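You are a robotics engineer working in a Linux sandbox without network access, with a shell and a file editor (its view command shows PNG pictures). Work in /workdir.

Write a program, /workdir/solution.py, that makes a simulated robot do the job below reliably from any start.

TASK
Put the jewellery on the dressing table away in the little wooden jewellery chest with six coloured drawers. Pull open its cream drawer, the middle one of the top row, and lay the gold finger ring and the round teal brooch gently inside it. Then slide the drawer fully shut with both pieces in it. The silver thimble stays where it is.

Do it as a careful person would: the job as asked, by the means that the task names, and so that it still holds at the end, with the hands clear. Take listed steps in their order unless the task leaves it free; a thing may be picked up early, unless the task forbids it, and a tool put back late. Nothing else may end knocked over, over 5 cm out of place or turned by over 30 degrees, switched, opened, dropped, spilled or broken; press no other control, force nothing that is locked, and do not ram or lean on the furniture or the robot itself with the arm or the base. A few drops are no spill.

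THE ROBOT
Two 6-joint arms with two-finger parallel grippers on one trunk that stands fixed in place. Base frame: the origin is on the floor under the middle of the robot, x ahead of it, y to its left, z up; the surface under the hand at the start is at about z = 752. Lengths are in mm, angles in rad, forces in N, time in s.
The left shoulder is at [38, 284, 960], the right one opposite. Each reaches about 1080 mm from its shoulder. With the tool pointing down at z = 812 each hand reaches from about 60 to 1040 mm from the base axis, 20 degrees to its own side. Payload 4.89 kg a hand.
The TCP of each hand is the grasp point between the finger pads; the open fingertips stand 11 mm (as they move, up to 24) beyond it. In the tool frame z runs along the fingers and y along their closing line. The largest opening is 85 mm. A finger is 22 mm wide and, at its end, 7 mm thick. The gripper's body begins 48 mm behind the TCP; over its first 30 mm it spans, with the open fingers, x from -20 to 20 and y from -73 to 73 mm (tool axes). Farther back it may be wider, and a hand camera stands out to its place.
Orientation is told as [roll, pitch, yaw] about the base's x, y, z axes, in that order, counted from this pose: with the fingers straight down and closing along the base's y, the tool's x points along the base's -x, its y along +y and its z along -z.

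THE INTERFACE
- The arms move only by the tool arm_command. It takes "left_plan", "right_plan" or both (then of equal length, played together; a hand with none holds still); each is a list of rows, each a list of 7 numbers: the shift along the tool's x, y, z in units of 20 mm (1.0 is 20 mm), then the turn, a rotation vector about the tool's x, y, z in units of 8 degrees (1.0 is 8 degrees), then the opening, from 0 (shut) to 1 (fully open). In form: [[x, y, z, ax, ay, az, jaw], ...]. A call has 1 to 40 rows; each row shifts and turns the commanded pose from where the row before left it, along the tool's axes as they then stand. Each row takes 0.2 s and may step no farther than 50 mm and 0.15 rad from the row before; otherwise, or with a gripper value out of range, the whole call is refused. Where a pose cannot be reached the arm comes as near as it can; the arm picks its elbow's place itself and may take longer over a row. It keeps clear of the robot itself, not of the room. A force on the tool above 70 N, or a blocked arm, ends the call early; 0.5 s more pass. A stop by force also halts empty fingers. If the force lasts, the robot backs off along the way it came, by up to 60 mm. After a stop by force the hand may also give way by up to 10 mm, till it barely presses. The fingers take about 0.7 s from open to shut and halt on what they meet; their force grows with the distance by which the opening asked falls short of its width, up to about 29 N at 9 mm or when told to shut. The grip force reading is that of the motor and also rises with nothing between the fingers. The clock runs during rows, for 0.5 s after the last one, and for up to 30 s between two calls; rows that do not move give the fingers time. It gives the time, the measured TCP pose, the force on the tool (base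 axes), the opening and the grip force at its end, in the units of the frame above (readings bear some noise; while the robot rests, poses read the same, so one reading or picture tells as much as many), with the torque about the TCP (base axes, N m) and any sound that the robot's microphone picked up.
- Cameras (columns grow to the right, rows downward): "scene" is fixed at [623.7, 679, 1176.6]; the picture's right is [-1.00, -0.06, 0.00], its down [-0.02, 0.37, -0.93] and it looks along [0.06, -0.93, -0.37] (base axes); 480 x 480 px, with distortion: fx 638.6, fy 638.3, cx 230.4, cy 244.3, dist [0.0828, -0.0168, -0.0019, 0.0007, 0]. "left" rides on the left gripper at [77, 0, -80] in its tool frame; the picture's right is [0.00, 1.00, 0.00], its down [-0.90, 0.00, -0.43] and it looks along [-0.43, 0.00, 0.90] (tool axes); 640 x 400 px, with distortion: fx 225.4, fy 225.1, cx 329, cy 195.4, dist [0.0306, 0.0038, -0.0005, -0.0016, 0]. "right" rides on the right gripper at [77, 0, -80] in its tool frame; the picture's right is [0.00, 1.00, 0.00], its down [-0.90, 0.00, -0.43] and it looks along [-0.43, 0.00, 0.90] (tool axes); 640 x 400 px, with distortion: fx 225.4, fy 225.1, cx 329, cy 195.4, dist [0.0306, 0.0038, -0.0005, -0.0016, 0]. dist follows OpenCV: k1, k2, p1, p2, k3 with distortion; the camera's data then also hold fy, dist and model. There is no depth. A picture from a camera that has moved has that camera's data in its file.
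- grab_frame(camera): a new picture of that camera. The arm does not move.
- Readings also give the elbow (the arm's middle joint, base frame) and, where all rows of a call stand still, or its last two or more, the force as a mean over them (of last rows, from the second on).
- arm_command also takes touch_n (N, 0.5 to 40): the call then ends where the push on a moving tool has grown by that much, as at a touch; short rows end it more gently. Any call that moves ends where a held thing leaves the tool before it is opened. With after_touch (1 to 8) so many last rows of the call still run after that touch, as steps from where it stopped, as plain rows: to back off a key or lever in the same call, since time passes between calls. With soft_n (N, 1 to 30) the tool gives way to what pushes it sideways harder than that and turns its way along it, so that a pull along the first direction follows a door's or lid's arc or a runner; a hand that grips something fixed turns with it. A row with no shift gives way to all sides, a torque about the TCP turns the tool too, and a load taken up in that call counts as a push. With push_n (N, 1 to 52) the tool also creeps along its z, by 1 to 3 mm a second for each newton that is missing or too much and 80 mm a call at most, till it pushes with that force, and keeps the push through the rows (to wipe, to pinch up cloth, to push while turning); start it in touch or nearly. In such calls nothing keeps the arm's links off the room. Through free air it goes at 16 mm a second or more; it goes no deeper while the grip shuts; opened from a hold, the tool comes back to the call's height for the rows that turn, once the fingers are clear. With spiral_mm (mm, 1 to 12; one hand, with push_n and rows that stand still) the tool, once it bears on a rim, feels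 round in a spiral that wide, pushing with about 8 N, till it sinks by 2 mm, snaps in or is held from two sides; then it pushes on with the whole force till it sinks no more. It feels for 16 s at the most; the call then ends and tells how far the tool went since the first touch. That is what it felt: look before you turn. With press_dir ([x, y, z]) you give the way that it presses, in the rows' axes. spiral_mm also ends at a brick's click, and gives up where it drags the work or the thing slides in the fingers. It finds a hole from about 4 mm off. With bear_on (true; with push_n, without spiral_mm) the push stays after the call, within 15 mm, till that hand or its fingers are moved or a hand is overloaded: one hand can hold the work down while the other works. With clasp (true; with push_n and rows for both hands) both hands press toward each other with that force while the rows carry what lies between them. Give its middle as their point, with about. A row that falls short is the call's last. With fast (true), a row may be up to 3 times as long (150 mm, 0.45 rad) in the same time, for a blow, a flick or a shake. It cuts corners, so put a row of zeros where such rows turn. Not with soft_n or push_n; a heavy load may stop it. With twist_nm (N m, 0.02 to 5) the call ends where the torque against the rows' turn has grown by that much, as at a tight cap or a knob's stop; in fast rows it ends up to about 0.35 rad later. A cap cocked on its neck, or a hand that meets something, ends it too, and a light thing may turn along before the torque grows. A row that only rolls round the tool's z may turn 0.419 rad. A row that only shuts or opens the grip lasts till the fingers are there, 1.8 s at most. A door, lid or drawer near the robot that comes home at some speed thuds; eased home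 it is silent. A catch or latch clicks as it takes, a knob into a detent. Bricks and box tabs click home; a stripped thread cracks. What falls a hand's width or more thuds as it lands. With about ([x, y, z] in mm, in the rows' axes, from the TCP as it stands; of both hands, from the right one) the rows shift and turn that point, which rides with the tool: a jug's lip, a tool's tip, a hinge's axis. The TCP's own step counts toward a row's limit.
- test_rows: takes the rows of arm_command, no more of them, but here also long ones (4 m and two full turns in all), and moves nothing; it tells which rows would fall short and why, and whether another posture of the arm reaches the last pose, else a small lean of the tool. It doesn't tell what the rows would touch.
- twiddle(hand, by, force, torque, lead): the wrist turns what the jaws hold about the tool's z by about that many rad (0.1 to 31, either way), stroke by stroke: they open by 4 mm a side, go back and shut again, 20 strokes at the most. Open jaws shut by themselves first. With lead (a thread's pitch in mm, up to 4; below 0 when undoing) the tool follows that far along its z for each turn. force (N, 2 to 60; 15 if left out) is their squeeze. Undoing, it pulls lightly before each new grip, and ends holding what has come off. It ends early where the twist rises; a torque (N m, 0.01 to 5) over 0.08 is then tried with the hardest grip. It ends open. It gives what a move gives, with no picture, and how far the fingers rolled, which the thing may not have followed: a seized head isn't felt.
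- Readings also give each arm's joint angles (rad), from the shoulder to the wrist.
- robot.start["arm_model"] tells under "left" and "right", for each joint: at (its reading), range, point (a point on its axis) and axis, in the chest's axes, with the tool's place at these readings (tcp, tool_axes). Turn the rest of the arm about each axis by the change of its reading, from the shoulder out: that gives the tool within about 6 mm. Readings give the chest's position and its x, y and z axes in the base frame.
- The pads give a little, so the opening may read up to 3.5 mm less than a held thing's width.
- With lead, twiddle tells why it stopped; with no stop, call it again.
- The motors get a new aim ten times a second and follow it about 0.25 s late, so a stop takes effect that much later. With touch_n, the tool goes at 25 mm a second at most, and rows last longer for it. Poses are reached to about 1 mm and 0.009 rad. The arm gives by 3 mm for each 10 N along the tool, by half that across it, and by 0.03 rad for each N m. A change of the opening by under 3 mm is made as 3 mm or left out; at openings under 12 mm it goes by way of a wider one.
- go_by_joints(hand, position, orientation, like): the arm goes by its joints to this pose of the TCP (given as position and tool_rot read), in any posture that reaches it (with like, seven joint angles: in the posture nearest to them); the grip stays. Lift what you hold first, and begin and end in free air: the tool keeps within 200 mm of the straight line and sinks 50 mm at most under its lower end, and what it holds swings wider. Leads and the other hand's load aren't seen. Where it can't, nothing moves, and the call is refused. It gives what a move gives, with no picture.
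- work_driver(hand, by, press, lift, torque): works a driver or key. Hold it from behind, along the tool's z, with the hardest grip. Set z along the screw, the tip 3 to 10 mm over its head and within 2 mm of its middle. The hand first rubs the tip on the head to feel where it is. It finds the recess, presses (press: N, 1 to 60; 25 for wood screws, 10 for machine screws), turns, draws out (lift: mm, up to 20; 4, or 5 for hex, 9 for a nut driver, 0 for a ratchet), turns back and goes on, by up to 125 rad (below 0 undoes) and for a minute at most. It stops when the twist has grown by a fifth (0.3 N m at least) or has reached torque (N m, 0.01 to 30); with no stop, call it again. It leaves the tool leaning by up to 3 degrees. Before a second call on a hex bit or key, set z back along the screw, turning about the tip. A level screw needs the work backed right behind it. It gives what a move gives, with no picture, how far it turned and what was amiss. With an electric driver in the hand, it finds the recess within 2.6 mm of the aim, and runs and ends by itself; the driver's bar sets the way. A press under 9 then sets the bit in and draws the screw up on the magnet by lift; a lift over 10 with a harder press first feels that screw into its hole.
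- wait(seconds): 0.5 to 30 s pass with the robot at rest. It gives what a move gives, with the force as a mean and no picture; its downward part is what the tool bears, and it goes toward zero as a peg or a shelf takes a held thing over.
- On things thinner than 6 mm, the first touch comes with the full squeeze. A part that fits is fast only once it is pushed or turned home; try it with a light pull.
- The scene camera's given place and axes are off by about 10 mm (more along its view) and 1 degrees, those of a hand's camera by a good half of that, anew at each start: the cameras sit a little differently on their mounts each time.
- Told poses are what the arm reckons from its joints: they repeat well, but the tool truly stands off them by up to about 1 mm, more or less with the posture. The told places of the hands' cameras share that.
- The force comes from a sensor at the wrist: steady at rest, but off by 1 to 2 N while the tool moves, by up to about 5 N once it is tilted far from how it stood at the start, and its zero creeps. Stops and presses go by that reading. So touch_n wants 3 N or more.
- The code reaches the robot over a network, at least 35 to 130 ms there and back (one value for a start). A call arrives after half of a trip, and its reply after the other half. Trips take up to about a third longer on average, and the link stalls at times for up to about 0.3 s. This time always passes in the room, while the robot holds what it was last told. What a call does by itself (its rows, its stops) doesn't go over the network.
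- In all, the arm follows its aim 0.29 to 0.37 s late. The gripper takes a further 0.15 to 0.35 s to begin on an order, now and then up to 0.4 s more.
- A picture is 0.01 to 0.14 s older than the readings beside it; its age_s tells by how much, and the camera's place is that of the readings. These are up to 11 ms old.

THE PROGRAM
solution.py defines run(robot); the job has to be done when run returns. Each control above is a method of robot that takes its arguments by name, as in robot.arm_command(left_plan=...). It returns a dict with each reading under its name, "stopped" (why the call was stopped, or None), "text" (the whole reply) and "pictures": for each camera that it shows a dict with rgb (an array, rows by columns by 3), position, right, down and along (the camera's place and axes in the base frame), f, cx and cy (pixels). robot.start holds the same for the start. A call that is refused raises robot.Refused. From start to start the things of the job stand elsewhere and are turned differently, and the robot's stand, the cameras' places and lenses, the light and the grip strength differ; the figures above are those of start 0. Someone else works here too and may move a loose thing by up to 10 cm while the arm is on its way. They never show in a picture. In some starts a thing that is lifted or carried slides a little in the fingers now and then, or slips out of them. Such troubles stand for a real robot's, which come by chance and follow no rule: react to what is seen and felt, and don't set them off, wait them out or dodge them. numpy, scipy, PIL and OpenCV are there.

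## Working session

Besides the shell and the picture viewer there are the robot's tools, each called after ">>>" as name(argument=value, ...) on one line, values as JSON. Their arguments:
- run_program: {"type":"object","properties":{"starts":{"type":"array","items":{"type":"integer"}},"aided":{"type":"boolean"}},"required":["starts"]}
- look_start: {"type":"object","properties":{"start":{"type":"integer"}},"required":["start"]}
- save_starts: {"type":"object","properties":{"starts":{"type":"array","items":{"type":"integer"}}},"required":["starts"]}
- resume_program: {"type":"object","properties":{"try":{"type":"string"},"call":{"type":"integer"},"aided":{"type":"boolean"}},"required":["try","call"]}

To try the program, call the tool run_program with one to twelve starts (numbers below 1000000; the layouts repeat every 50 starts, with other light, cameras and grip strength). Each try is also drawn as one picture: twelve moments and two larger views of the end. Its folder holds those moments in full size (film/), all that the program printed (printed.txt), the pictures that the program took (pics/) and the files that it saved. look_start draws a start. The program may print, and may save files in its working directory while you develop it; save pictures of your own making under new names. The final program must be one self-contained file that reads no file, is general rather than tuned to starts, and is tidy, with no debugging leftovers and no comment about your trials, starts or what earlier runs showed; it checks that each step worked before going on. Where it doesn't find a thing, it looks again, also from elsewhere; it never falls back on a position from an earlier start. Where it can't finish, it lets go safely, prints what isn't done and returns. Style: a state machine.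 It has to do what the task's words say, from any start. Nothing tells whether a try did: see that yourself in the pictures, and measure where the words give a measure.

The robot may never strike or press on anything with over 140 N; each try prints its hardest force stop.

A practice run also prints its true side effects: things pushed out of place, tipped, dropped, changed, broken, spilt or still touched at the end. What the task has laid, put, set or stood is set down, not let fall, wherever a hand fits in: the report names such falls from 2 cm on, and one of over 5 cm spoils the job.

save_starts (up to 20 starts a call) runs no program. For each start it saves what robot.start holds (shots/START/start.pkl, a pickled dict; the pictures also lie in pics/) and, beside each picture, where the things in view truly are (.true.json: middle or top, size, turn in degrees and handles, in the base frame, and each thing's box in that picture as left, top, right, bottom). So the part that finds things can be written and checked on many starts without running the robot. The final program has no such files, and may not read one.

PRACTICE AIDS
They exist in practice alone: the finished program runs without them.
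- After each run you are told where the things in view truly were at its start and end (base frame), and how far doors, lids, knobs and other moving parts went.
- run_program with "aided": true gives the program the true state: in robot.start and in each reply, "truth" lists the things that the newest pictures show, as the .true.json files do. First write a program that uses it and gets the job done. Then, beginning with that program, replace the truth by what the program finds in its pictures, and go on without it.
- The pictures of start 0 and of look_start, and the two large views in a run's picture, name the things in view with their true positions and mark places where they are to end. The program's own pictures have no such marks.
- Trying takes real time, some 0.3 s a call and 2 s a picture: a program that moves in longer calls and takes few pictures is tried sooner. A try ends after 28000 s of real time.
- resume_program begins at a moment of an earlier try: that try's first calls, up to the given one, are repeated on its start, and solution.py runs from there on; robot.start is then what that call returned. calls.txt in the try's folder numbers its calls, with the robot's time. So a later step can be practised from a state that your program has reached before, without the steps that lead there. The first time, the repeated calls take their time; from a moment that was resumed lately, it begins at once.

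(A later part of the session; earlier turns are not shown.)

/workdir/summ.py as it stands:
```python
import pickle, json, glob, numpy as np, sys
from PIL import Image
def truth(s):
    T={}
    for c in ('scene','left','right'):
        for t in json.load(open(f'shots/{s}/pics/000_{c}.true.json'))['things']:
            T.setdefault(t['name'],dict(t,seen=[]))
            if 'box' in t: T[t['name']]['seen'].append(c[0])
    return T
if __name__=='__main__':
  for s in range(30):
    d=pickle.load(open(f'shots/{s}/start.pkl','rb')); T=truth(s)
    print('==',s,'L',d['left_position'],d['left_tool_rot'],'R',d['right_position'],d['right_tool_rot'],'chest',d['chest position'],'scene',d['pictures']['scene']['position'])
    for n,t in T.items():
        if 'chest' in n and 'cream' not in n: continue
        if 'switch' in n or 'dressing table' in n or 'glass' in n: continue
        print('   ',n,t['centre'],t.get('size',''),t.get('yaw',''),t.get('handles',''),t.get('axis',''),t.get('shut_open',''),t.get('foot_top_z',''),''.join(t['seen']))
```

```bash
cd /workdir; sed -i "s/t\['centre'\]/t.get('centre',t.get('top'))/" summ.py; python3 summ.py; python3 - <<'E'
from summ import *
print(truth(1))
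E
```

```text
== 0 L [520.4, 210.0, 1067.8] [-0.002, -0.002, 0.002] R [528.5, -187.0, 993.0] [0.0, 0.0, 0.0] chest [0.0, 0.1, 960.0] scene [ 623.7  679.  1176.6]
    trinket chest cream drawer [894.0, -17.0, 839.0]   [[851.0, 25.0, 848.0]] [-0.71, 0.71, 0.0] [0.0, 100.0]  slr
    finger ring [728.0, 109.0, 754.0] [23.0, 20.0, 4.0] -113.0    [752.0, 756.0] slr
    brooch [648.0, -82.0, 757.0] [28.0, 28.0, 10.0] 96.0    [752.0, 762.0] slr
    thimble [525.0, -101.0, 762.0] [18.0, 18.0, 21.0] -135.0    [752.0, 773.0] slr
    table mirror [635.0, -310.0, 842.0] [189.0, 120.0, 180.0] -150.0    [752.0, 932.0] slr
    perfume bottle [783.0, -218.0, 802.0] [48.0, 48.0, 100.0] -135.0    [752.0, 852.0] slr
== 1 L [610.0, 278.9, 994.1] [-0.002, 0.0, 0.002] R [593.3, -239.4, 1055.8] [0.0, 0.0, 0.0] chest [0.1, -0.0, 960.1] scene [ 172.1  542.9 1069.5]
    trinket chest cream drawer [853.0, -24.0, 839.0]   [[810.0, 19.0, 848.0]] [-0.71, 0.71, 0.0] [0.0, 100.0]  sl
    finger ring [702.0, 37.0, 754.0] [23.0, 20.0, 4.0] 71.0    [752.0, 756.0] slr
    trinket chest cream drawer floor [858.0, -30.0, 824.0] [60.0, 80.0] -135.0     
    brooch [460.0, -35.0, 757.0] [28.0, 28.0, 10.0] 170.0    [752.0, 762.0] slr
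    perfume bottle [713.0, -218.0, 802.0] [48.0, 48.0, 100.0] -135.0    [752.0, 852.0] slr
    table mirror [564.0, -310.0, 842.0] [189.0, 120.0, 180.0] -150.0    [752.0, 932.0] sr
    thimble [484.0, -107.0, 762.0] [18.0, 18.0, 21.0] -135.0    [752.0, 773.0] slr
== 2 L [339.8, 188.3, 1085.7] [0.0, 0.0, 0.0] R [544.1, -137.2, 1007.7] [0.0, -0.002, 0.0] chest [-0.0, -0.0, 959.9] scene [ -23.8 -871.5 1258.9]
    trinket chest cream drawer [807.0, 120.0, 839.0]   [[746.0, 120.0, 848.0]] [-1.0, 0.0, 0.0] [0.0, 100.0]  slr
    finger ring [621.0, -140.0, 754.0] [23.0, 20.0, 4.0] -99.0    [752.0, 756.0] slr
    brooch [646.0, -14.0, 757.0] [28.0, 28.0, 10.0] -161.0    [752.0, 762.0] sr
    thimble [605.0, -200.0, 762.0] [18.0, 18.0, 21.0] -90.0    [752.0, 773.0] slr
    perfume bottle [858.0, -100.0, 802.0] [48.0, 48.0, 100.0] -90.0    [752.0, 852.0] slr
    table mirror [818.0, -271.0, 842.0] [189.0, 120.0, 180.0] -105.0    [752.0, 932.0] slr
    right wardrobe door [377.0, 610.0, 1140.0]   [[344.0, 823.0, 1050.0]] [0.0, 0.0, 1.0] [0.0, 108.0]  slr
== 3 L [345.1, 178.8, 1049.5] [0.0, -0.002, 0.002] R [638.7, -157.5, 984.4] [0.0, 0.0, 0.0] chest [0.0, -0.1, 960.0] scene [ 238.9 -966.8 1308.7]
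    trinket chest cream drawer [781.0, 170.0, 839.0]   [[720.0, 170.0, 848.0]] [-1.0, 0.0, 0.0] [0.0, 100.0]  slr
    finger ring [637.0, -155.0, 754.0] [23.0, 20.0, 4.0] 179.0    [752.0, 756.0] slr
    trinket chest cream drawer floor [789.0, 170.0, 824.0] [60.0, 80.0] -90.0     
    brooch [575.0, -19.0, 757.0] [28.0, 28.0, 10.0] 172.0    [752.0, 762.0] sr
    thimble [579.0, -150.0, 762.0] [18.0, 18.0, 21.0] -90.0    [752.0, 773.0] slrr
    table mirror [818.0, -221.0, 842.0] [189.0, 120.0, 180.0] -105.0    [752.0, 932.0] slr
    perfume bottle [858.0, -50.0, 802.0] [48.0, 48.0, 100.0] -90.0    [752.0, 852.0] slr
== 4 L [471.0, 302.8, 1020.1] [-0.002, 0.0, -0.004] R [547.3, -121.4, 1027.2] [0.002, -0.002, 0.0] chest [-0.1, -0.1, 960.0] scene [ 347.3 -619.8 1034.3]
    trinket chest cream drawer [883.0, 170.0, 839.0]   [[822.0, 170.0, 848.0]] [-1.0, 0.0, 0.0] [0.0, 100.0]  slr
    finger ring [748.0, -65.0, 754.0] [23.0, 20.0, 4.0] -81.0    [752.0, 756.0] slr
    brooch [738.0, -153.0, 757.0] [28.0, 28.0, 10.0] 147.0    [752.0, 762.0] slr
    thimble [681.0, -150.0, 762.0] [18.0, 18.0, 21.0] -90.0    [752.0, 773.0] slr
    right wardrobe door [477.0, 660.0, 1140.0]   [[444.0, 873.0, 1050.0]] [0.0, 0.0, 1.0] [0.0, 108.0]  slr
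== 5 L [612.7, 221.8, 1078.6] [0.0, 0.0, 0.0] R [538.7, -283.4, 994.2] [0.0, 0.0, -0.002] chest [0.2, 0.0, 960.0] scene [ 439.6 1009.8 1083.9]
    trinket chest cream drawer [924.0, -23.0, 839.0]   [[881.0, 20.0, 848.0]] [-0.71, 0.71, 0.0] [0.0, 100.0]  sr
    finger ring [717.0, -41.0, 754.0] [23.0, 20.0, 4.0] 75.0    [752.0, 756.0] slr
    brooch [505.0, -61.0, 757.0] [28.0, 28.0, 10.0] 15.0    [752.0, 762.0] slr
    table mirror [635.0, -310.0, 842.0] [189.0, 120.0, 180.0] -150.0    [752.0, 932.0] slr
    thimble [555.0, -107.0, 762.0] [18.0, 18.0, 21.0] -135.0    [752.0, 773.0] slr
    perfume bottle [783.0, -218.0, 802.0] [48.0, 48.0, 100.0] -135.0    [752.0, 852.0] slr
== 6 L [650.7, 296.3, 987.9] [0.0, 0.002, 0.0] R [594.7, -241.9, 979.6] [0.0, 0.0, 0.0] chest [-0.0, -0.0, 960.2] scene [ 427.6  668.  1156. ]
    trinket chest cream drawer [932.0, 55.0, 839.0]   [[889.0, 98.0, 848.0]] [-0.71, 0.71, 0.0] [0.0, 100.0]  s
    finger ring [641.0, 1.0, 754.0] [23.0, 20.0, 4.0] 125.0    [752.0, 756.0] slr
    brooch [589.0, -105.0, 757.0] [28.0, 28.0, 10.0] -134.0    [752.0, 762.0] slr
    table mirror [629.0, -242.0, 842.0] [189.0, 120.0, 180.0] -180.0    [752.0, 932.0] sr
    perfume bottle [783.0, -147.0, 802.0] [48.0, 48.0, 100.0] -135.0    [752.0, 852.0] slr
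    thimble [563.0, -28.0, 762.0] [18.0, 18.0, 21.0] -135.0    [752.0, 773.0] slr
== 7 L [656.4, 257.9, 984.3] [0.0, 0.0, 0.0] R [558.6, -215.1, 985.7] [0.002, 0.0, 0.002] chest [0.1, -0.1, 960.0] scene [ 241.4  521.  1181.8]
    trinket chest cream drawer [816.0, -10.0, 839.0]   [[774.0, 33.0, 848.0]] [-0.71, 0.71, 0.0] [0.0, 100.0]  sl
    finger ring [719.0, 39.0, 754.0] [23.0, 20.0, 4.0] 67.0    [752.0, 756.0] slr
    brooch [576.0, -102.0, 757.0] [28.0, 28.0, 10.0] -165.0    [752.0, 762.0] slr
    table mirror [564.0, -310.0, 842.0] [189.0, 120.0, 180.0] -150.0    [752.0, 932.0] sr
    perfume bottle [713.0, -218.0, 802.0] [48.0, 48.0, 100.0] -135.0    [752.0, 852.0] slr
    thimble [448.0, -94.0, 762.0] [18.0, 18.0, 21.0] -135.0    [752.0, 773.0] sr
== 8 L [339.9, 187.3, 990.8] [0.0, 0.0, 0.002] R [647.6, -186.4, 1039.0] [-0.002, -0.001, -0.002] chest [0.0, 0.0, 960.0] scene [ 216.7 -613.3 1193.5]
    trinket chest cream drawer [770.0, 194.0, 839.0]   [[709.0, 194.0, 848.0]] [-1.0, 0.0, 0.0] [0.0, 100.0]  slr
    finger ring [520.0, -108.0, 754.0] [23.0, 20.0, 4.0] 30.0    [752.0, 756.0] slr
    brooch [490.0, -163.0, 757.0] [28.0, 28.0, 10.0] -100.0    [752.0, 762.0] slr
    table mirror [768.0, -221.0, 842.0] [189.0, 120.0, 180.0] -105.0    [752.0, 932.0] slr
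    thimble [568.0, -126.0, 762.0] [18.0, 18.0, 21.0] -90.0    [752.0, 773.0] slr
    perfume bottle [808.0, -50.0, 802.0] [48.0, 48.0, 100.0] -90.0    [752.0, 852.0] slr
== 9 L [532.6, 312.8, 1037.8] [0.0, 0.0, 0.0] R [575.7, -276.9, 1071.3] [0.0, -0.002, 0.0] chest [0.0, -0.1, 959.9] scene [  78.   525.4 1158.6]
    trinket chest cream drawer [1000.0, -18.0, 839.0]   [[957.0, 25.0, 848.0]] [-0.71, 0.71, 0.0] [0.0, 100.0]  sl
    finger ring [752.0, 70.0, 754.0] [23.0, 20.0, 4.0] 147.0    [752.0, 756.0] sr
    brooch [725.0, -39.0, 757.0] [28.0, 28.0, 10.0] -77.0    [752.0, 762.0] slr
    table mirror [705.0, -310.0, 842.0] [189.0, 120.0, 180.0] -150.0    [752.0, 932.0] slr
    thimble [631.0, -102.0, 762.0] [18.0, 18.0, 21.0] -135.0    [752.0, 773.0] slr
    perfume bottle [854.0, -218.0, 802.0] [48.0, 48.0, 100.0] -135.0    [752.0, 852.0] slr
== 10 L [323.6, 214.2, 1011.7] [0.0, 0.0, 0.0] R [556.6, -60.4, 1072.6] [0.002, 0.0, 0.002] chest [0.1, 0.1, 960.0] scene [ 433.2 -641.6 1207.5]
    trinket chest cream drawer [783.0, 170.0, 839.0]   [[722.0, 170.0, 848.0]] [-1.0, 0.0, 0.0] [0.0, 100.0]  slr
    finger ring [540.0, -68.0, 754.0] [23.0, 20.0, 4.0] 118.0    [752.0, 756.0] slr
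    brooch [560.0, 150.0, 757.0] [28.0, 28.0, 10.0] 70.0    [752.0, 762.0] slr
    thimble [581.0, -150.0, 762.0] [18.0, 18.0, 21.0] -90.0    [752.0, 773.0] slr
    perfume bottle [858.0, -50.0, 802.0] [48.0, 48.0, 100.0] -90.0    [752.0, 852.0] lr
    table mirror [818.0, -221.0, 842.0] [189.0, 120.0, 180.0] -105.0    [752.0, 932.0] lr
== 11 L [613.8, 258.8, 1021.8] [0.0, 0.0, 0.0] R [639.7, -275.7, 993.9] [0.0, 0.0, 0.0] chest [-0.1, -0.2, 960.2] scene [ 153.6  908.7 1172.4]
    trinket chest cream drawer [983.0, -35.0, 839.0]   [[940.0, 8.0, 848.0]] [-0.71, 0.71, 0.0] [0.0, 100.0]  sl
    finger ring [716.0, -73.0, 754.0] [23.0, 20.0, 4.0] -51.0    [752.0, 756.0] slr
    brooch [595.0, -42.0, 757.0] [28.0, 28.0, 10.0] 114.0    [752.0, 762.0] slr
    table mirror [705.0, -310.0, 842.0] [189.0, 120.0, 180.0] -150.0    [752.0, 932.0] slr
    thimble [614.0, -119.0, 762.0] [18.0, 18.0, 21.0] -135.0    [752.0, 773.0] slr
    perfume bottle [854.0, -218.0, 802.0] [48.0, 48.0, 100.0] -135.0    [752.0, 852.0] slr
== 12 L [386.2, -38.5, 1038.4] [-0.002, 0.0, 0.002] R [335.1, -514.6, 982.4] [0.0, 0.002, -0.002] chest [0.1, -0.0, 960.0] scene [-279.  -729.9 1173. ]
    trinket chest cream drawer [607.0, -508.0, 839.0]   [[564.0, -465.0, 848.0]] [-0.71, 0.71, 0.0] [0.0, 100.0]  slr
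    finger ring [343.0, -631.0, 754.0] [23.0, 20.0, 4.0] -1.0    [752.0, 756.0] sr
    trinket chest cream drawer floor [613.0, -514.0, 824.0] [60.0, 80.0] -135.0     
    brooch [426.0, -534.0, 757.0] [28.0, 28.0, 10.0] -2.0    [752.0, 762.0] slr
    thimble [238.0, -592.0, 762.0] [18.0, 18.0, 21.0] -135.0    [752.0, 773.0] sr
    perfume bottle [501.0, -713.0, 802.0] [48.0, 48.0, 100.0] -135.0    [752.0, 852.0] sr
    right wardrobe door [663.0, 130.0, 1140.0]   [[790.0, 304.0, 1050.0]] [0.0, 0.0, 1.0] [0.0, 108.0]  slr
    table mirror [352.0, -805.0, 842.0] [189.0, 120.0, 180.0] -150.0    [752.0, 932.0] r
== 13 L [305.9, 238.9, 1013.5] [0.0, 0.0, 0.0] R [556.7, -64.2, 1023.5] [0.0, 0.0, 0.0] chest [0.1, -0.2, 959.9] scene [  -6.2  502.6 1158.9]
    trinket chest cream drawer [742.0, 170.0, 839.0]   [[681.0, 170.0, 848.0]] [-1.0, 0.0, 0.0] [0.0, 100.0]  slr
    finger ring [627.0, 34.0, 754.0] [23.0, 20.0, 4.0] 62.0    [752.0, 756.0] sr
    brooch [491.0, 148.0, 757.0] [28.0, 28.0, 10.0] 44.0    [752.0, 762.0] slr
    thimble [540.0, -150.0, 762.0] [18.0, 18.0, 21.0] -90.0    [752.0, 773.0] slr
    perfume bottle [808.0, -50.0, 802.0] [48.0, 48.0, 100.0] -90.0    [752.0, 852.0] slr
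    table mirror [768.0, -221.0, 842.0] [189.0, 120.0, 180.0] -105.0    [752.0, 932.0] slr
    right wardrobe door [327.0, 660.0, 1140.0]   [[294.0, 873.0, 1050.0]] [0.0, 0.0, 1.0] [0.0, 108.0]  slr
== 14 L [569.9, 272.4, 1079.5] [0.0, 0.0, 0.0] R [595.1, -209.3, 1037.8] [0.0, 0.0, 0.0] chest [-0.0, 0.1, 960.0] scene [ 588.   685.2 1243.3]
    trinket chest cream drawer [925.0, -92.0, 839.0]   [[882.0, -49.0, 848.0]] [-0.71, 0.71, 0.0] [0.0, 100.0]  slr
    finger ring [754.0, -48.0, 754.0] [23.0, 20.0, 4.0] 37.0    [752.0, 756.0] slr
    trinket chest cream drawer floor [931.0, -98.0, 824.0] [60.0, 80.0] -135.0     
    brooch [766.0, 9.0, 757.0] [28.0, 28.0, 10.0] 144.0    [752.0, 762.0] slr
    thimble [556.0, -176.0, 762.0] [18.0, 18.0, 21.0] -135.0    [752.0, 773.0] slr
    perfume bottle [783.0, -288.0, 802.0] [48.0, 48.0, 100.0] -135.0    [752.0, 852.0] slr
    table mirror [635.0, -381.0, 842.0] [189.0, 120.0, 180.0] -150.0    [752.0, 932.0] slr
== 15 L [459.8, 320.2, 1032.3] [-0.002, 0.0, 0.0] R [575.3, -208.1, 1025.2] [0.0, 0.0, 0.002] chest [-0.1, 0.0, 960.0] scene [  323.2 -1004.5  1241.1]
    trinket chest cream drawer [920.0, 191.0, 839.0]   [[859.0, 191.0, 848.0]] [-1.0, 0.0, 0.0] [0.0, 100.0]  slr
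    finger ring [660.0, -164.0, 754.0] [23.0, 20.0, 4.0] 90.0    [752.0, 756.0] slr
    brooch [753.0, 39.0, 757.0] [28.0, 28.0, 10.0] 108.0    [752.0, 762.0] sr
    thimble [718.0, -129.0, 762.0] [18.0, 18.0, 21.0] -90.0    [752.0, 773.0] slr
    right wardrobe door [477.0, 660.0, 1140.0]   [[444.0, 873.0, 1050.0]] [0.0, 0.0, 1.0] [0.0, 108.0]  slr
    table mirror [918.0, -221.0, 842.0] [189.0, 120.0, 180.0] -105.0    [752.0, 932.0] slr
== 16 L [314.9, 228.0, 986.2] [0.0, 0.0, 0.0] R [544.1, -135.2, 1063.9] [0.002, -0.002, 0.0] chest [-0.0, -0.0, 959.8] scene [ -13.8  470.  1147.8]
    trinket chest cream drawer [770.0, 190.0, 839.0]   [[709.0, 190.0, 848.0]] [-1.0, 0.0, 0.0] [0.0, 100.0]  slr
    finger ring [532.0, 93.0, 754.0] [23.0, 20.0, 4.0] 58.0    [752.0, 756.0] slr
    brooch [585.0, 12.0, 757.0] [28.0, 28.0, 10.0] -44.0    [752.0, 762.0] sr
    thimble [568.0, -130.0, 762.0] [18.0, 18.0, 21.0] -90.0    [752.0, 773.0] slr
    table mirror [768.0, -221.0, 842.0] [189.0, 120.0, 180.0] -105.0    [752.0, 932.0] slr
    perfume bottle [808.0, -50.0, 802.0] [48.0, 48.0, 100.0] -90.0    [752.0, 852.0] slr
== 17 L [668.8, 238.6, 1019.1] [0.0, 0.0, 0.0] R [592.0, -228.0, 1016.7] [0.0, 0.0, 0.0] chest [-0.1, -0.0, 959.9] scene [ 647.4  651.4 1157.5]
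    trinket chest cream drawer [895.0, -18.0, 839.0]   [[852.0, 25.0, 848.0]] [-0.71, 0.71, 0.0] [0.0, 100.0]  sl
    finger ring [620.0, -122.0, 754.0] [23.0, 20.0, 4.0] 53.0    [752.0, 756.0] slr
    brooch [573.0, -76.0, 757.0] [28.0, 28.0, 10.0] -179.0    [752.0, 762.0] slr
    table mirror [635.0, -310.0, 842.0] [189.0, 120.0, 180.0] -150.0    [752.0, 932.0] slr
    perfume bottle [783.0, -218.0, 802.0] [48.0, 48.0, 100.0] -135.0    [752.0, 852.0] slr
    thimble [526.0, -102.0, 762.0] [18.0, 18.0, 21.0] -135.0    [752.0, 773.0] slr
== 18 L [601.2, 258.6, 1013.3] [0.0, 0.0, 0.0] R [569.9, -205.6, 1062.1] [0.0, 0.0, 0.0] chest [0.1, -0.1, 960.0] scene [ 185.7  868.5 1375.2]
    trinket chest cream drawer [997.0, -21.0, 839.0]   [[954.0, 22.0, 848.0]] [-0.71, 0.71, 0.0] [0.0, 100.0]  sr
    finger ring [646.0, -25.0, 754.0] [23.0, 20.0, 4.0] 90.0    [752.0, 756.0] slr
    brooch [724.0, -95.0, 757.0] [28.0, 28.0, 10.0] 131.0    [752.0, 762.0] slr
    thimble [628.0, -105.0, 762.0] [18.0, 18.0, 21.0] -135.0    [752.0, 773.0] slr
    table mirror [705.0, -310.0, 842.0] [189.0, 120.0, 180.0] -150.0    [752.0, 932.0] slr
    perfume bottle [854.0, -218.0, 802.0] [48.0, 48.0, 100.0] -135.0    [752.0, 852.0] slr
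== 19 L [346.7, 174.6, 1013.7] [0.0, -0.002, 0.0] R [640.5, -210.7, 1026.1] [0.0, 0.001, 0.0] chest [-0.1, -0.0, 959.8] scene [ 164.9 -625.6 1083.8]
    trinket chest cream drawer [820.0, 149.0, 839.0]   [[759.0, 149.0, 848.0]] [-1.0, 0.0, 0.0] [0.0, 100.0]  slr
    finger ring [656.0, -90.0, 754.0] [23.0, 20.0, 4.0] 97.0    [752.0, 756.0] sr
    trinket chest cream drawer floor [828.0, 149.0, 824.0] [60.0, 80.0] -90.0     
    brooch [568.0, -109.0, 757.0] [28.0, 28.0, 10.0] -170.0    [752.0, 762.0] slr
    thimble [618.0, -171.0, 762.0] [18.0, 18.0, 21.0] -90.0    [752.0, 773.0] slr
    table mirror [818.0, -271.0, 842.0] [189.0, 120.0, 180.0] -105.0    [752.0, 932.0] r
    perfume bottle [858.0, -100.0, 802.0] [48.0, 48.0, 100.0] -90.0    [752.0, 852.0] slr
== 20 L [603.6, 230.0, 1085.8] [0.0, -0.002, 0.0] R [699.4, -218.4, 985.1] [0.0, 0.0, 0.0] chest [-0.1, -0.0, 960.2] scene [ 252.8  571.  1129.5]
    trinket chest cream drawer [889.0, -12.0, 839.0]   [[846.0, 30.0, 848.0]] [-0.71, 0.71, 0.0] [0.0, 100.0]  sr
    finger ring [649.0, -117.0, 754.0] [23.0, 20.0, 4.0] -121.0    [752.0, 756.0] slr
    brooch [683.0, -28.0, 757.0] [28.0, 28.0, 10.0] -125.0    [752.0, 762.0] slr
    perfume bottle [783.0, -218.0, 802.0] [48.0, 48.0, 100.0] -135.0    [752.0, 852.0] slr
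    table mirror [635.0, -310.0, 842.0] [189.0, 120.0, 180.0] -150.0    [752.0, 932.0] slr
    thimble [520.0, -96.0, 762.0] [18.0, 18.0, 21.0] -135.0    [752.0, 773.0] sl
== 21 L [472.9, 301.1, 1005.1] [0.0, 0.0, 0.0] R [626.1, -237.2, 1074.9] [0.002, 0.0, 0.0] chest [0.1, -0.1, 959.9] scene [ 223.4 -585.8 1084.7]
    trinket chest cream drawer [936.0, 170.0, 839.0]   [[875.0, 170.0, 848.0]] [-1.0, 0.0, 0.0] [0.0, 100.0]  slr
    finger ring [660.0, 56.0, 754.0] [23.0, 20.0, 4.0] 0.0    [752.0, 756.0] slr
    brooch [782.0, -141.0, 757.0] [28.0, 28.0, 10.0] 178.0    [752.0, 762.0] slr
    thimble [734.0, -150.0, 762.0] [18.0, 18.0, 21.0] -90.0    [752.0, 773.0] slr
    right wardrobe door [477.0, 660.0, 1140.0]   [[444.0, 873.0, 1050.0]] [0.0, 0.0, 1.0] [0.0, 108.0]  slr
    table mirror [918.0, -221.0, 842.0] [189.0, 120.0, 180.0] -105.0    [752.0, 932.0] slr
== 22 L [653.0, 359.0, 1065.8] [0.0, 0.002, 0.0] R [641.5, -199.5, 1052.0] [0.0, 0.0, 0.0] chest [0.0, -0.1, 960.1] scene [ 292.5  688.9 1225.5]
    trinket chest cream drawer [892.0, -15.0, 839.0]   [[849.0, 28.0, 848.0]] [-0.71, 0.71, 0.0] [0.0, 100.0]  slr
    finger ring [542.0, -68.0, 754.0] [23.0, 20.0, 4.0] -37.0    [752.0, 756.0] slr
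    brooch [697.0, -42.0, 757.0] [28.0, 28.0, 10.0] -62.0    [752.0, 762.0] slr
    perfume bottle [784.0, -218.0, 802.0] [48.0, 48.0, 100.0] -135.0    [752.0, 852.0] slr
    table mirror [635.0, -310.0, 842.0] [189.0, 120.0, 180.0] -150.0    [752.0, 932.0] sr
    thimble [523.0, -99.0, 762.0] [18.0, 18.0, 21.0] -135.0    [752.0, 773.0] slr
    right wardrobe door [945.0, 625.0, 1140.0]   [[1073.0, 799.0, 1050.0]] [0.0, 0.0, 1.0] [0.0, 108.0]  lr
== 23 L [419.2, 222.5, 988.8] [0.0, 0.0, 0.0] R [529.3, -184.1, 1009.9] [0.0, 0.0, 0.0] chest [-0.0, 0.1, 959.9] scene [ 365.5 -657.  1074.5]
    trinket chest cream drawer [834.0, 120.0, 839.0]   [[773.0, 120.0, 848.0]] [-1.0, 0.0, 0.0] [0.0, 100.0]  slr
    finger ring [664.0, -53.0, 754.0] [23.0, 20.0, 4.0] 151.0    [752.0, 756.0] slr
    trinket chest cream drawer floor [842.0, 120.0, 824.0] [60.0, 80.0] -90.0     
    brooch [687.0, -164.0, 757.0] [28.0, 28.0, 10.0] 139.0    [752.0, 762.0] slr
    thimble [632.0, -200.0, 762.0] [18.0, 18.0, 21.0] -90.0    [752.0, 773.0] slr
    right wardrobe door [427.0, 610.0, 1140.0]   [[394.0, 823.0, 1050.0]] [0.0, 0.0, 1.0] [0.0, 108.0]  slr
    table mirror [868.0, -271.0, 842.0] [189.0, 120.0, 180.0] -105.0    [752.0, 932.0] lr
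    perfume bottle [908.0, -100.0, 802.0] [48.0, 48.0, 100.0] -90.0    [752.0, 852.0] r
== 24 L [475.0, 297.8, 998.7] [0.0, -0.002, 0.0] R [512.3, -227.8, 1050.0] [0.0, 0.0, 0.0] chest [0.1, 0.0, 959.7] scene [ 278.5 -979.1 1242. ]
    trinket chest cream drawer [934.0, 120.0, 839.0]   [[873.0, 120.0, 848.0]] [-1.0, 0.0, 0.0] [0.0, 100.0]  sl
    finger ring [700.0, -64.0, 754.0] [23.0, 20.0, 4.0] -106.0    [752.0, 756.0] slr
    brooch [755.0, -100.0, 757.0] [28.0, 28.0, 10.0] 171.0    [752.0, 762.0] slr
    right wardrobe door [527.0, 610.0, 1140.0]   [[494.0, 823.0, 1050.0]] [0.0, 0.0, 1.0] [0.0, 108.0]  slr
    thimble [732.0, -200.0, 762.0] [18.0, 18.0, 21.0] -90.0    [752.0, 773.0] slr
== 25 L [489.9, 272.8, 1040.9] [0.0, 0.0, -0.002] R [609.2, -272.1, 1085.8] [0.0, 0.0, 0.0] chest [-0.0, 0.0, 960.0] scene [ 285.1 -664.6 1103.9]
    trinket chest cream drawer [1000.0, 70.0, 839.0]   [[939.0, 70.0, 848.0]] [-1.0, 0.0, 0.0] [0.0, 100.0]  slr
    finger ring [758.0, 33.0, 754.0] [23.0, 20.0, 4.0] 176.0    [752.0, 756.0] sr
    brooch [845.0, -99.0, 757.0] [28.0, 28.0, 10.0] 86.0    [752.0, 762.0] slr
    right wardrobe door [577.0, 560.0, 1140.0]   [[544.0, 773.0, 1050.0]] [0.0, 0.0, 1.0] [0.0, 108.0]  slr
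    thimble [798.0, -250.0, 762.0] [18.0, 18.0, 21.0] -90.0    [752.0, 773.0] slr
== 26 L [571.8, 215.9, 1076.3] [0.0, 0.0, 0.0] R [510.7, -231.3, 1032.9] [0.002, -0.002, -0.001] chest [0.0, -0.2, 959.9] scene [ 312.3  599.4 1120.3]
    trinket chest cream drawer [927.0, -20.0, 839.0]   [[884.0, 23.0, 848.0]] [-0.71, 0.71, 0.0] [0.0, 100.0]  slr
    finger ring [747.0, -21.0, 754.0] [23.0, 20.0, 4.0] -71.0    [752.0, 756.0] sl
    brooch [699.0, -42.0, 757.0] [28.0, 28.0, 10.0] 148.0    [752.0, 762.0] slr
    table mirror [635.0, -310.0, 842.0] [189.0, 120.0, 180.0] -150.0    [752.0, 932.0] slr
    thimble [558.0, -104.0, 762.0] [18.0, 18.0, 21.0] -135.0    [752.0, 773.0] slr
    perfume bottle [783.0, -218.0, 802.0] [48.0, 48.0, 100.0] -135.0    [752.0, 852.0] slr
== 27 L [598.6, 263.7, 994.2] [0.0, 0.0, 0.0] R [586.5, -221.4, 996.3] [-0.002, 0.0, 0.0] chest [-0.0, 0.1, 960.0] scene [ 566.5  719.8 1075. ]
    trinket chest cream drawer [964.0, -16.0, 839.0]   [[921.0, 27.0, 848.0]] [-0.71, 0.71, 0.0] [0.0, 100.0]  slr
    finger ring [734.0, -96.0, 754.0] [23.0, 20.0, 4.0] 101.0    [752.0, 756.0] slr
    brooch [626.0, -8.0, 757.0] [28.0, 28.0, 10.0] 49.0    [752.0, 762.0] slr
    thimble [595.0, -100.0, 762.0] [18.0, 18.0, 21.0] -135.0    [752.0, 773.0] slr
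    table mirror [705.0, -310.0, 842.0] [189.0, 120.0, 180.0] -150.0    [752.0, 932.0] slr
    perfume bottle [854.0, -218.0, 802.0] [48.0, 48.0, 100.0] -135.0    [752.0, 852.0] slr
== 28 L [487.7, 276.5, 1066.1] [0.0, -0.002, -0.004] R [641.8, -263.2, 1032.9] [0.0, 0.0, 0.0] chest [0.0, 0.0, 960.0] scene [  98.9 -952.1 1164.2]
    trinket chest cream drawer [887.0, 170.0, 839.0]   [[826.0, 170.0, 848.0]] [-1.0, 0.0, 0.0] [0.0, 100.0]  slr
    finger ring [739.0, -157.0, 754.0] [23.0, 20.0, 4.0] -41.0    [752.0, 756.0] slr
    brooch [694.0, -26.0, 757.0] [28.0, 28.0, 10.0] 33.0    [752.0, 762.0] slr
    thimble [685.0, -150.0, 762.0] [18.0, 18.0, 21.0] -90.0    [752.0, 773.0] slr
    table mirror [918.0, -221.0, 842.0] [189.0, 120.0, 180.0] -105.0    [752.0, 932.0] slr
    right wardrobe door [477.0, 660.0, 1140.0]   [[444.0, 873.0, 1050.0]] [0.0, 0.0, 1.0] [0.0, 108.0]  slr
    perfume bottle [958.0, -50.0, 802.0] [48.0, 48.0, 100.0] -90.0    [752.0, 852.0] s
== 29 L [468.8, 308.0, 1047.3] [0.0, 0.0, 0.002] R [591.5, -189.9, 1074.4] [0.002, 0.0, 0.002] chest [0.2, 0.1, 960.1] scene [ 483.7 -668.5 1172.4]
    trinket chest cream drawer [893.0, 170.0, 839.0]   [[832.0, 170.0, 848.0]] [-1.0, 0.0, 0.0] [0.0, 100.0]  slr
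    finger ring [758.0, -21.0, 754.0] [23.0, 20.0, 4.0] 153.0    [752.0, 756.0] slr
    brooch [735.0, -118.0, 757.0] [28.0, 28.0, 10.0] 154.0    [752.0, 762.0] slr
    thimble [691.0, -150.0, 762.0] [18.0, 18.0, 21.0] -90.0    [752.0, 773.0] slr
    right wardrobe door [477.0, 660.0, 1140.0]   [[444.0, 873.0, 1050.0]] [0.0, 0.0, 1.0] [0.0, 108.0]  slr
    table mirror [918.0, -221.0, 842.0] [189.0, 120.0, 180.0] -105.0    [752.0, 932.0] lr
{'trinket chest cream drawer': {'name': 'trinket chest cream drawer', 'centre': [853.0, -24.0, 839.0], 'handles': [[810.0, 19.0, 848.0]], 'moves': 'slides', 'axis': [-0.71, 0.71, 0.0], 'now': 0.0, 'shut_open': [0.0, 100.0], 'box': [113, 255, 173, 298], 'seen': ['s', 'l']}, 'finger ring': {'name': 'finger ring', 'centre': [702.0, 37.0, 754.0], 'size': [23.0, 20.0, 4.0], 'yaw': 71.0, 'tilt': 0, 'foot_top_z': [752.0, 756.0], 'box': [182, 371, 201, 381], 'seen': ['s', 'l', 'r']}, 'trinket chest cream drawer floor': {'name': 'trinket chest cream drawer floor', 'top': [858.0, -30.0, 824.0], 'size': [60.0, 80.0], 'yaw': -135.0, 'seen': []}, 'brooch': {'name': 'brooch', 'centre': [460.0, -35.0, 757.0], 'size': [28.0, 28.0, 10.0], 'yaw': 170.0, 'tilt': 0, 'foot_top_z': [752.0, 762.0], 'box': [394, 412, 423, 430], 'seen': ['s', 'l', 'r']}, 'table mirror glass': {'name': 'table mirror glass', 'centre': [564.0, -310.0, 932.0], 'handles': [[564.0, -310.0, 1007.0]], 'moves': 'turns', 'axis': [0.87, 0.5, 0.0], 'pivot': [564.0, -310.0, 932.0], 'now': 0.0, 'shut_open': [0.0, 60.0], 'box': [381, 148, 482, 264], 'seen': ['s', 'r']}, 'bedroom light switch': {'name': 'bedroom light switch', 'centre': [612.0, -429.0, 1120.0], 'handles': [[610.0, -426.0, 1121.0]], 'moves': 'turns', 'axis': [0.71, 0.71, 0.0], 'pivot': [614.0, -430.0, 1120.0], 'now': 10.0, 'shut_open':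 [0.0, 10.0], 'box': [440, 50, 475, 87], 'seen': ['s']}, 'perfume bottle': {'name': 'perfume bottle', 'centre': [713.0, -218.0, 802.0], 'size': [48.0, 48.0, 100.0], 'yaw': -135.0, 'tilt': 0, 'foot_top_z': [752.0, 852.0], 'box': [293, 256, 327, 328], 'seen': ['s', 'l', 'r']}, 'table mirror': {'name': 'table mirror', 'centre': [564.0, -310.0, 842.0], 'size': [189.0, 120.0, 180.0], 'yaw': -150.0, 'tilt': 0, 'foot_top_z': [752.0, 932.0], 'box': [369, 204, 481, 347], 'seen': ['s', 'r']}, 'trinket chest pink drawer': {'name': 'trinket chest pink drawer', 'centre': [793.0, -84.0, 839.0], 'handles': [[750.0, -41.0, 848.0]], 'moves': 'slides', 'axis': [-0.71, 0.71, 0.0], 'now': 0.0, 'shut_open': [0.0, 100.0], 'box': [178, 255, 238, 297], 'seen': ['s', 'l', 'r']}, 'thimble': {'name': 'thimble', 'centre': [484.0, -107.0, 762.0], 'size': [18.0, 18.0, 21.0], 'yaw': -135.0, 'tilt': 0, 'foot_top_z': [752.0, 773.0], 'box': [411, 374, 428, 397], 'seen': ['s', 'l', 'r']}, 'trinket chest green drawer': {'name': 'trinket chest green drawer', 'centre': [793.0, -84.0, 777.0], 'handles': [[750.0, -41.0, 786.0]], 'moves': 'slides', 'axis': [-0.71, 0.71, 0.0], 'now': 0.0, 'shut_open': [0.0, 100.0], 'box': [178, 300, 238, 342], 'seen': ['s', 'l', 'r']}, 'trinket chest': {'name': 'trinket chest', 'centre': [873.0, -44.0, 817.0], 'size': [260.0, 140.0, 130.0], 'yaw': -135.0, 'tilt': 0, 'foot_top_z': [752.0, 882.0], 'box': [42, 231, 242, 346], 'seen': ['s', 'l', 'r']}, 'trinket chest teal drawer': {'name': 'trinket chest teal drawer', 'centre': [912.0, 36.0, 839.0], 'handles': [[870.0, 79.0, 848.0]], 'moves': 'slides', 'axis': [-0.71, 0.71, 0.0], 'now': 0.0, 'shut_open': [0.0, 100.0], 'box': [46, 256, 110, 299], 'seen': ['s']}, 'dressing table right drawer': {'name': 'dressing table right drawer', 'centre':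 [493.0, -175.0, 650.0], 'handles': [[364.0, -46.0, 675.0]], 'moves': 'slides', 'axis': [-0.71, 0.71, 0.0], 'now': 0.0, 'shut_open': [0.0, 289.0], 'box': [322, 454, 484, 497], 'seen': ['s', 'l']}, 'dressing table left drawer': {'name': 'dressing table left drawer', 'centre': [727.0, 58.0, 650.0], 'handles': [[598.0, 187.0, 675.0]], 'moves': 'slides', 'axis': [-0.71, 0.71, 0.0], 'now': 0.0, 'shut_open': [0.0, 289.0], 'box': [-15, 457, 322, 496], 'seen': ['s', 'l']}, 'trinket chest blue drawer': {'name': 'trinket chest blue drawer', 'centre': [853.0, -24.0, 777.0], 'handles': [[810.0, 19.0, 786.0]], 'moves': 'slides', 'axis': [-0.71, 0.71, 0.0], 'now': 0.0, 'shut_open': [0.0, 100.0], 'box': [114, 300, 174, 343], 'seen': ['s', 'l']}}
```

```bash
cd /workdir; python3 - <<'E'
from summ import *
import cv2
for g in range(2):
    ims=[pickle.load(open(f'shots/{s}/start.pkl','rb'))['pictures']['scene']['rgb'].copy() for s in range(g*15,g*15+15)]
    for i,im in enumerate(ims): cv2.putText(im,str(g*15+i),(5,25),0,0.9,(255,0,0),2)
    M=np.vstack([np.hstack(ims[r*5:r*5+5]) for r in range(3)])
    Image.fromarray(M).resize((2000,1200)).save(f'm_scene{g}.png')
E
```

```text
(no output)
```

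View /workdir/m_scene0.png

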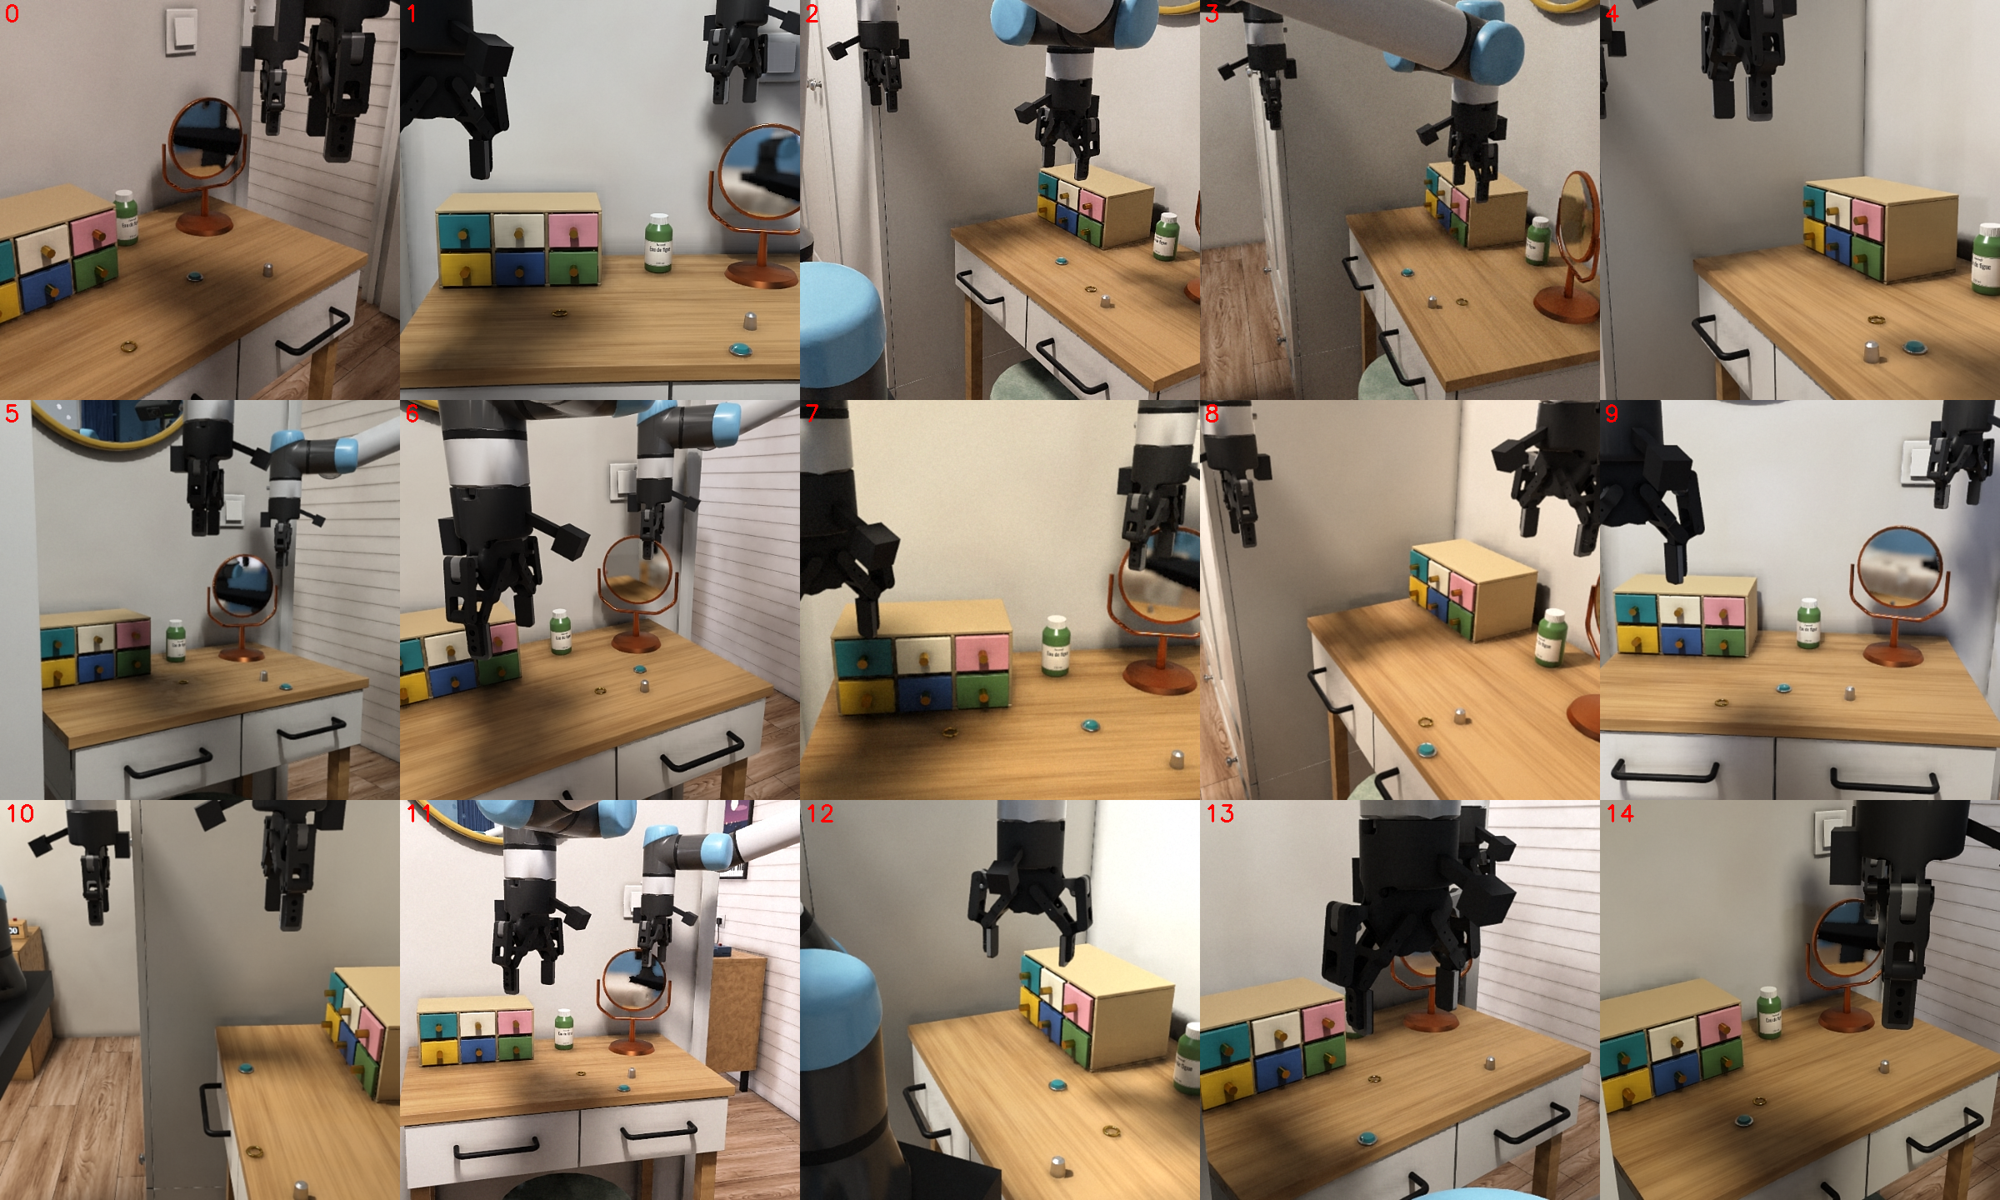

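View /workdir/m_scene1.png

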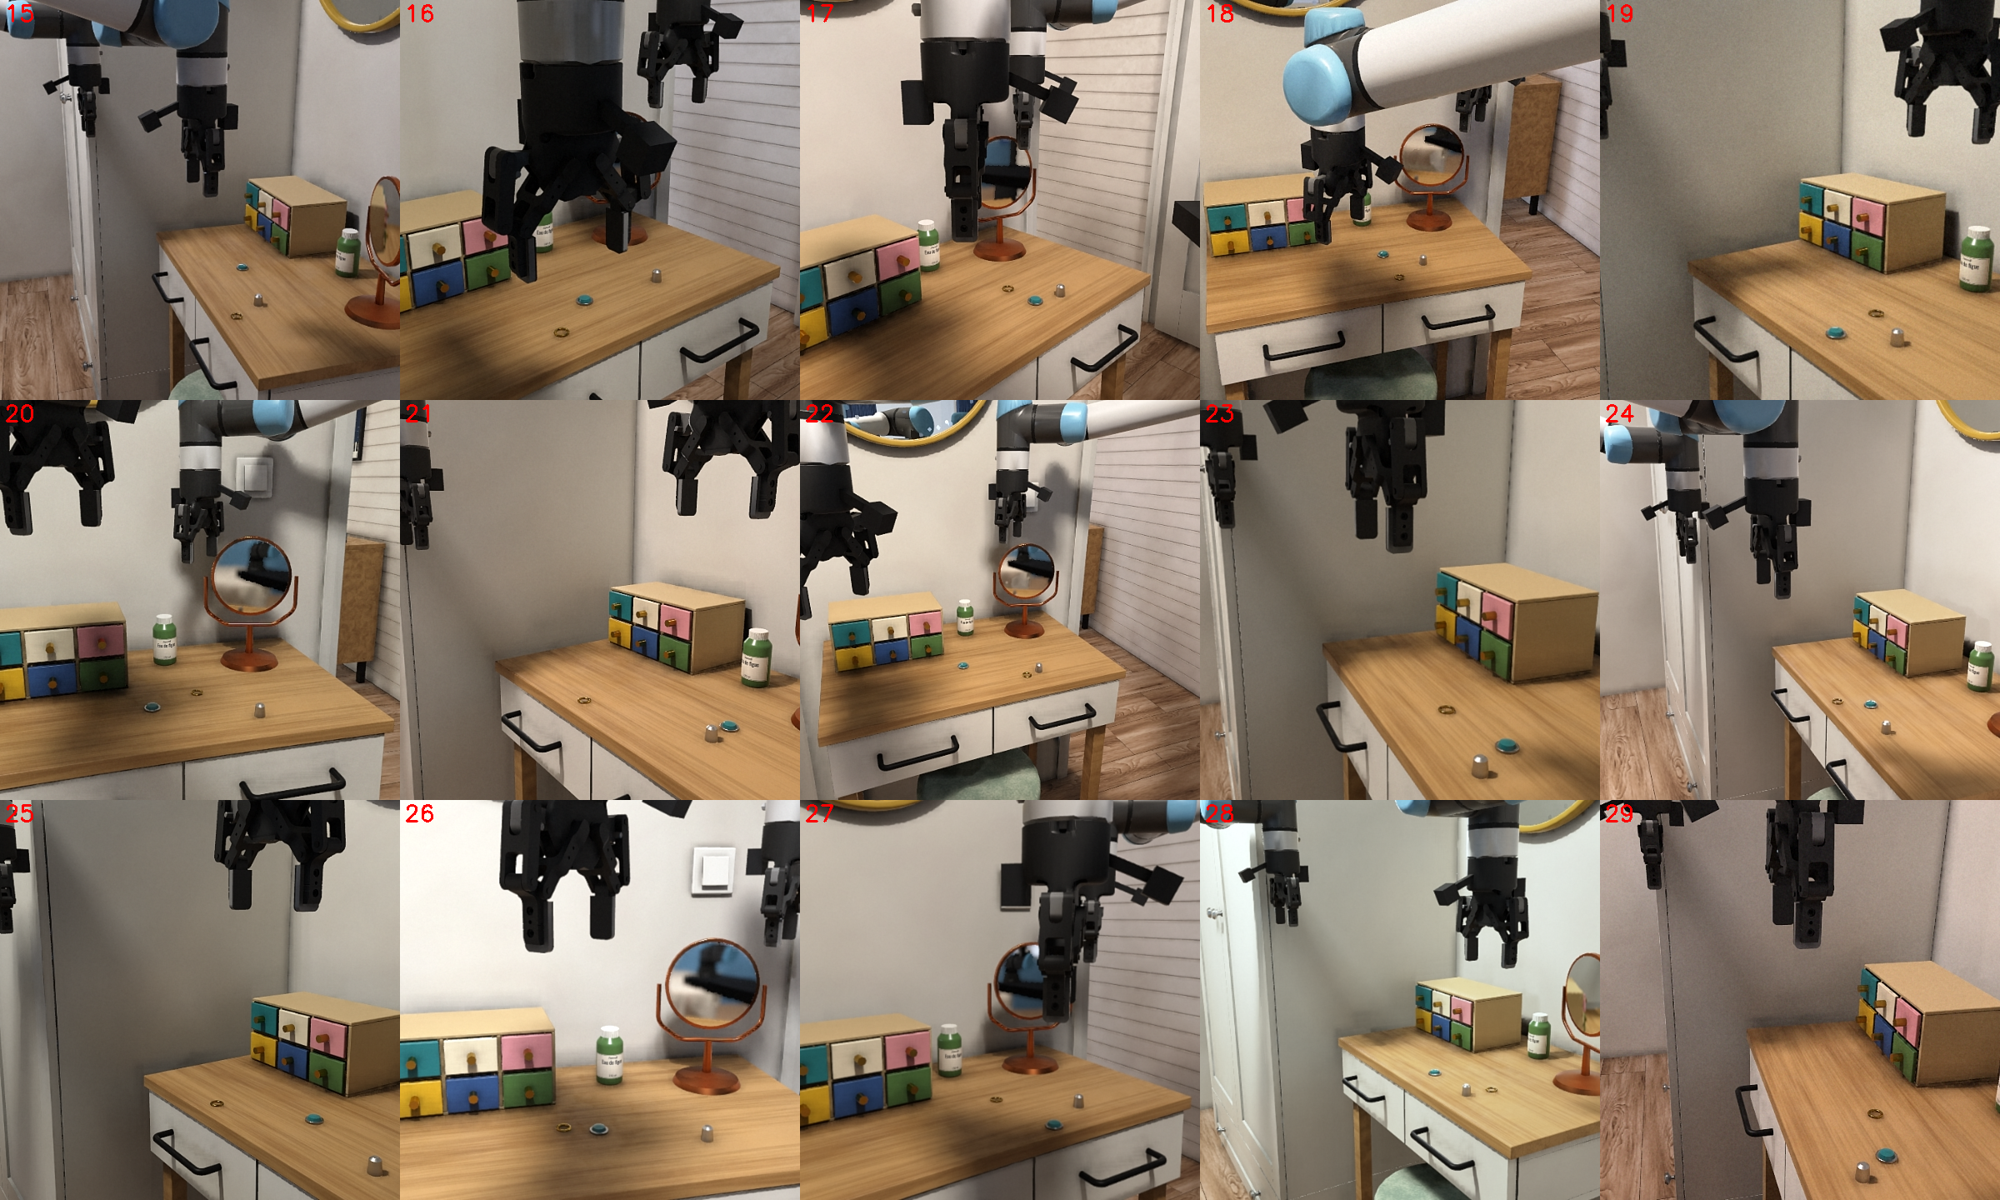

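```bash
cd /workdir; python3 - <<'E'
from summ import *
import cv2
ims=[]
for s in (1,2,6,9,12,25):
    d=pickle.load(open(f'shots/{s}/start.pkl','rb'))['pictures']
    for c in ('left','right'):
        im=d[c]['rgb'].copy(); cv2.putText(im,f'{s}{c}',(5,25),0,0.9,(255,0,0),2); ims.append(im)
M=np.vstack([np.hstack(ims[r*3:r*3+3]) for r in range(4)])
Image.fromarray(M).save('m.png')
a=pickle.load(open('shots/26/start.pkl','rb'))['pictures']['scene']['rgb'][220:400,0:270]
b=pickle.load(open('shots/23/start.pkl','rb'))['pictures']['scene']['rgb'][190:370,210:480]
Image.fromarray(np.hstack([a,b])).resize((1890,630),Image.BICUBIC).save('m2.png')
E
```

```text
(no output)
```

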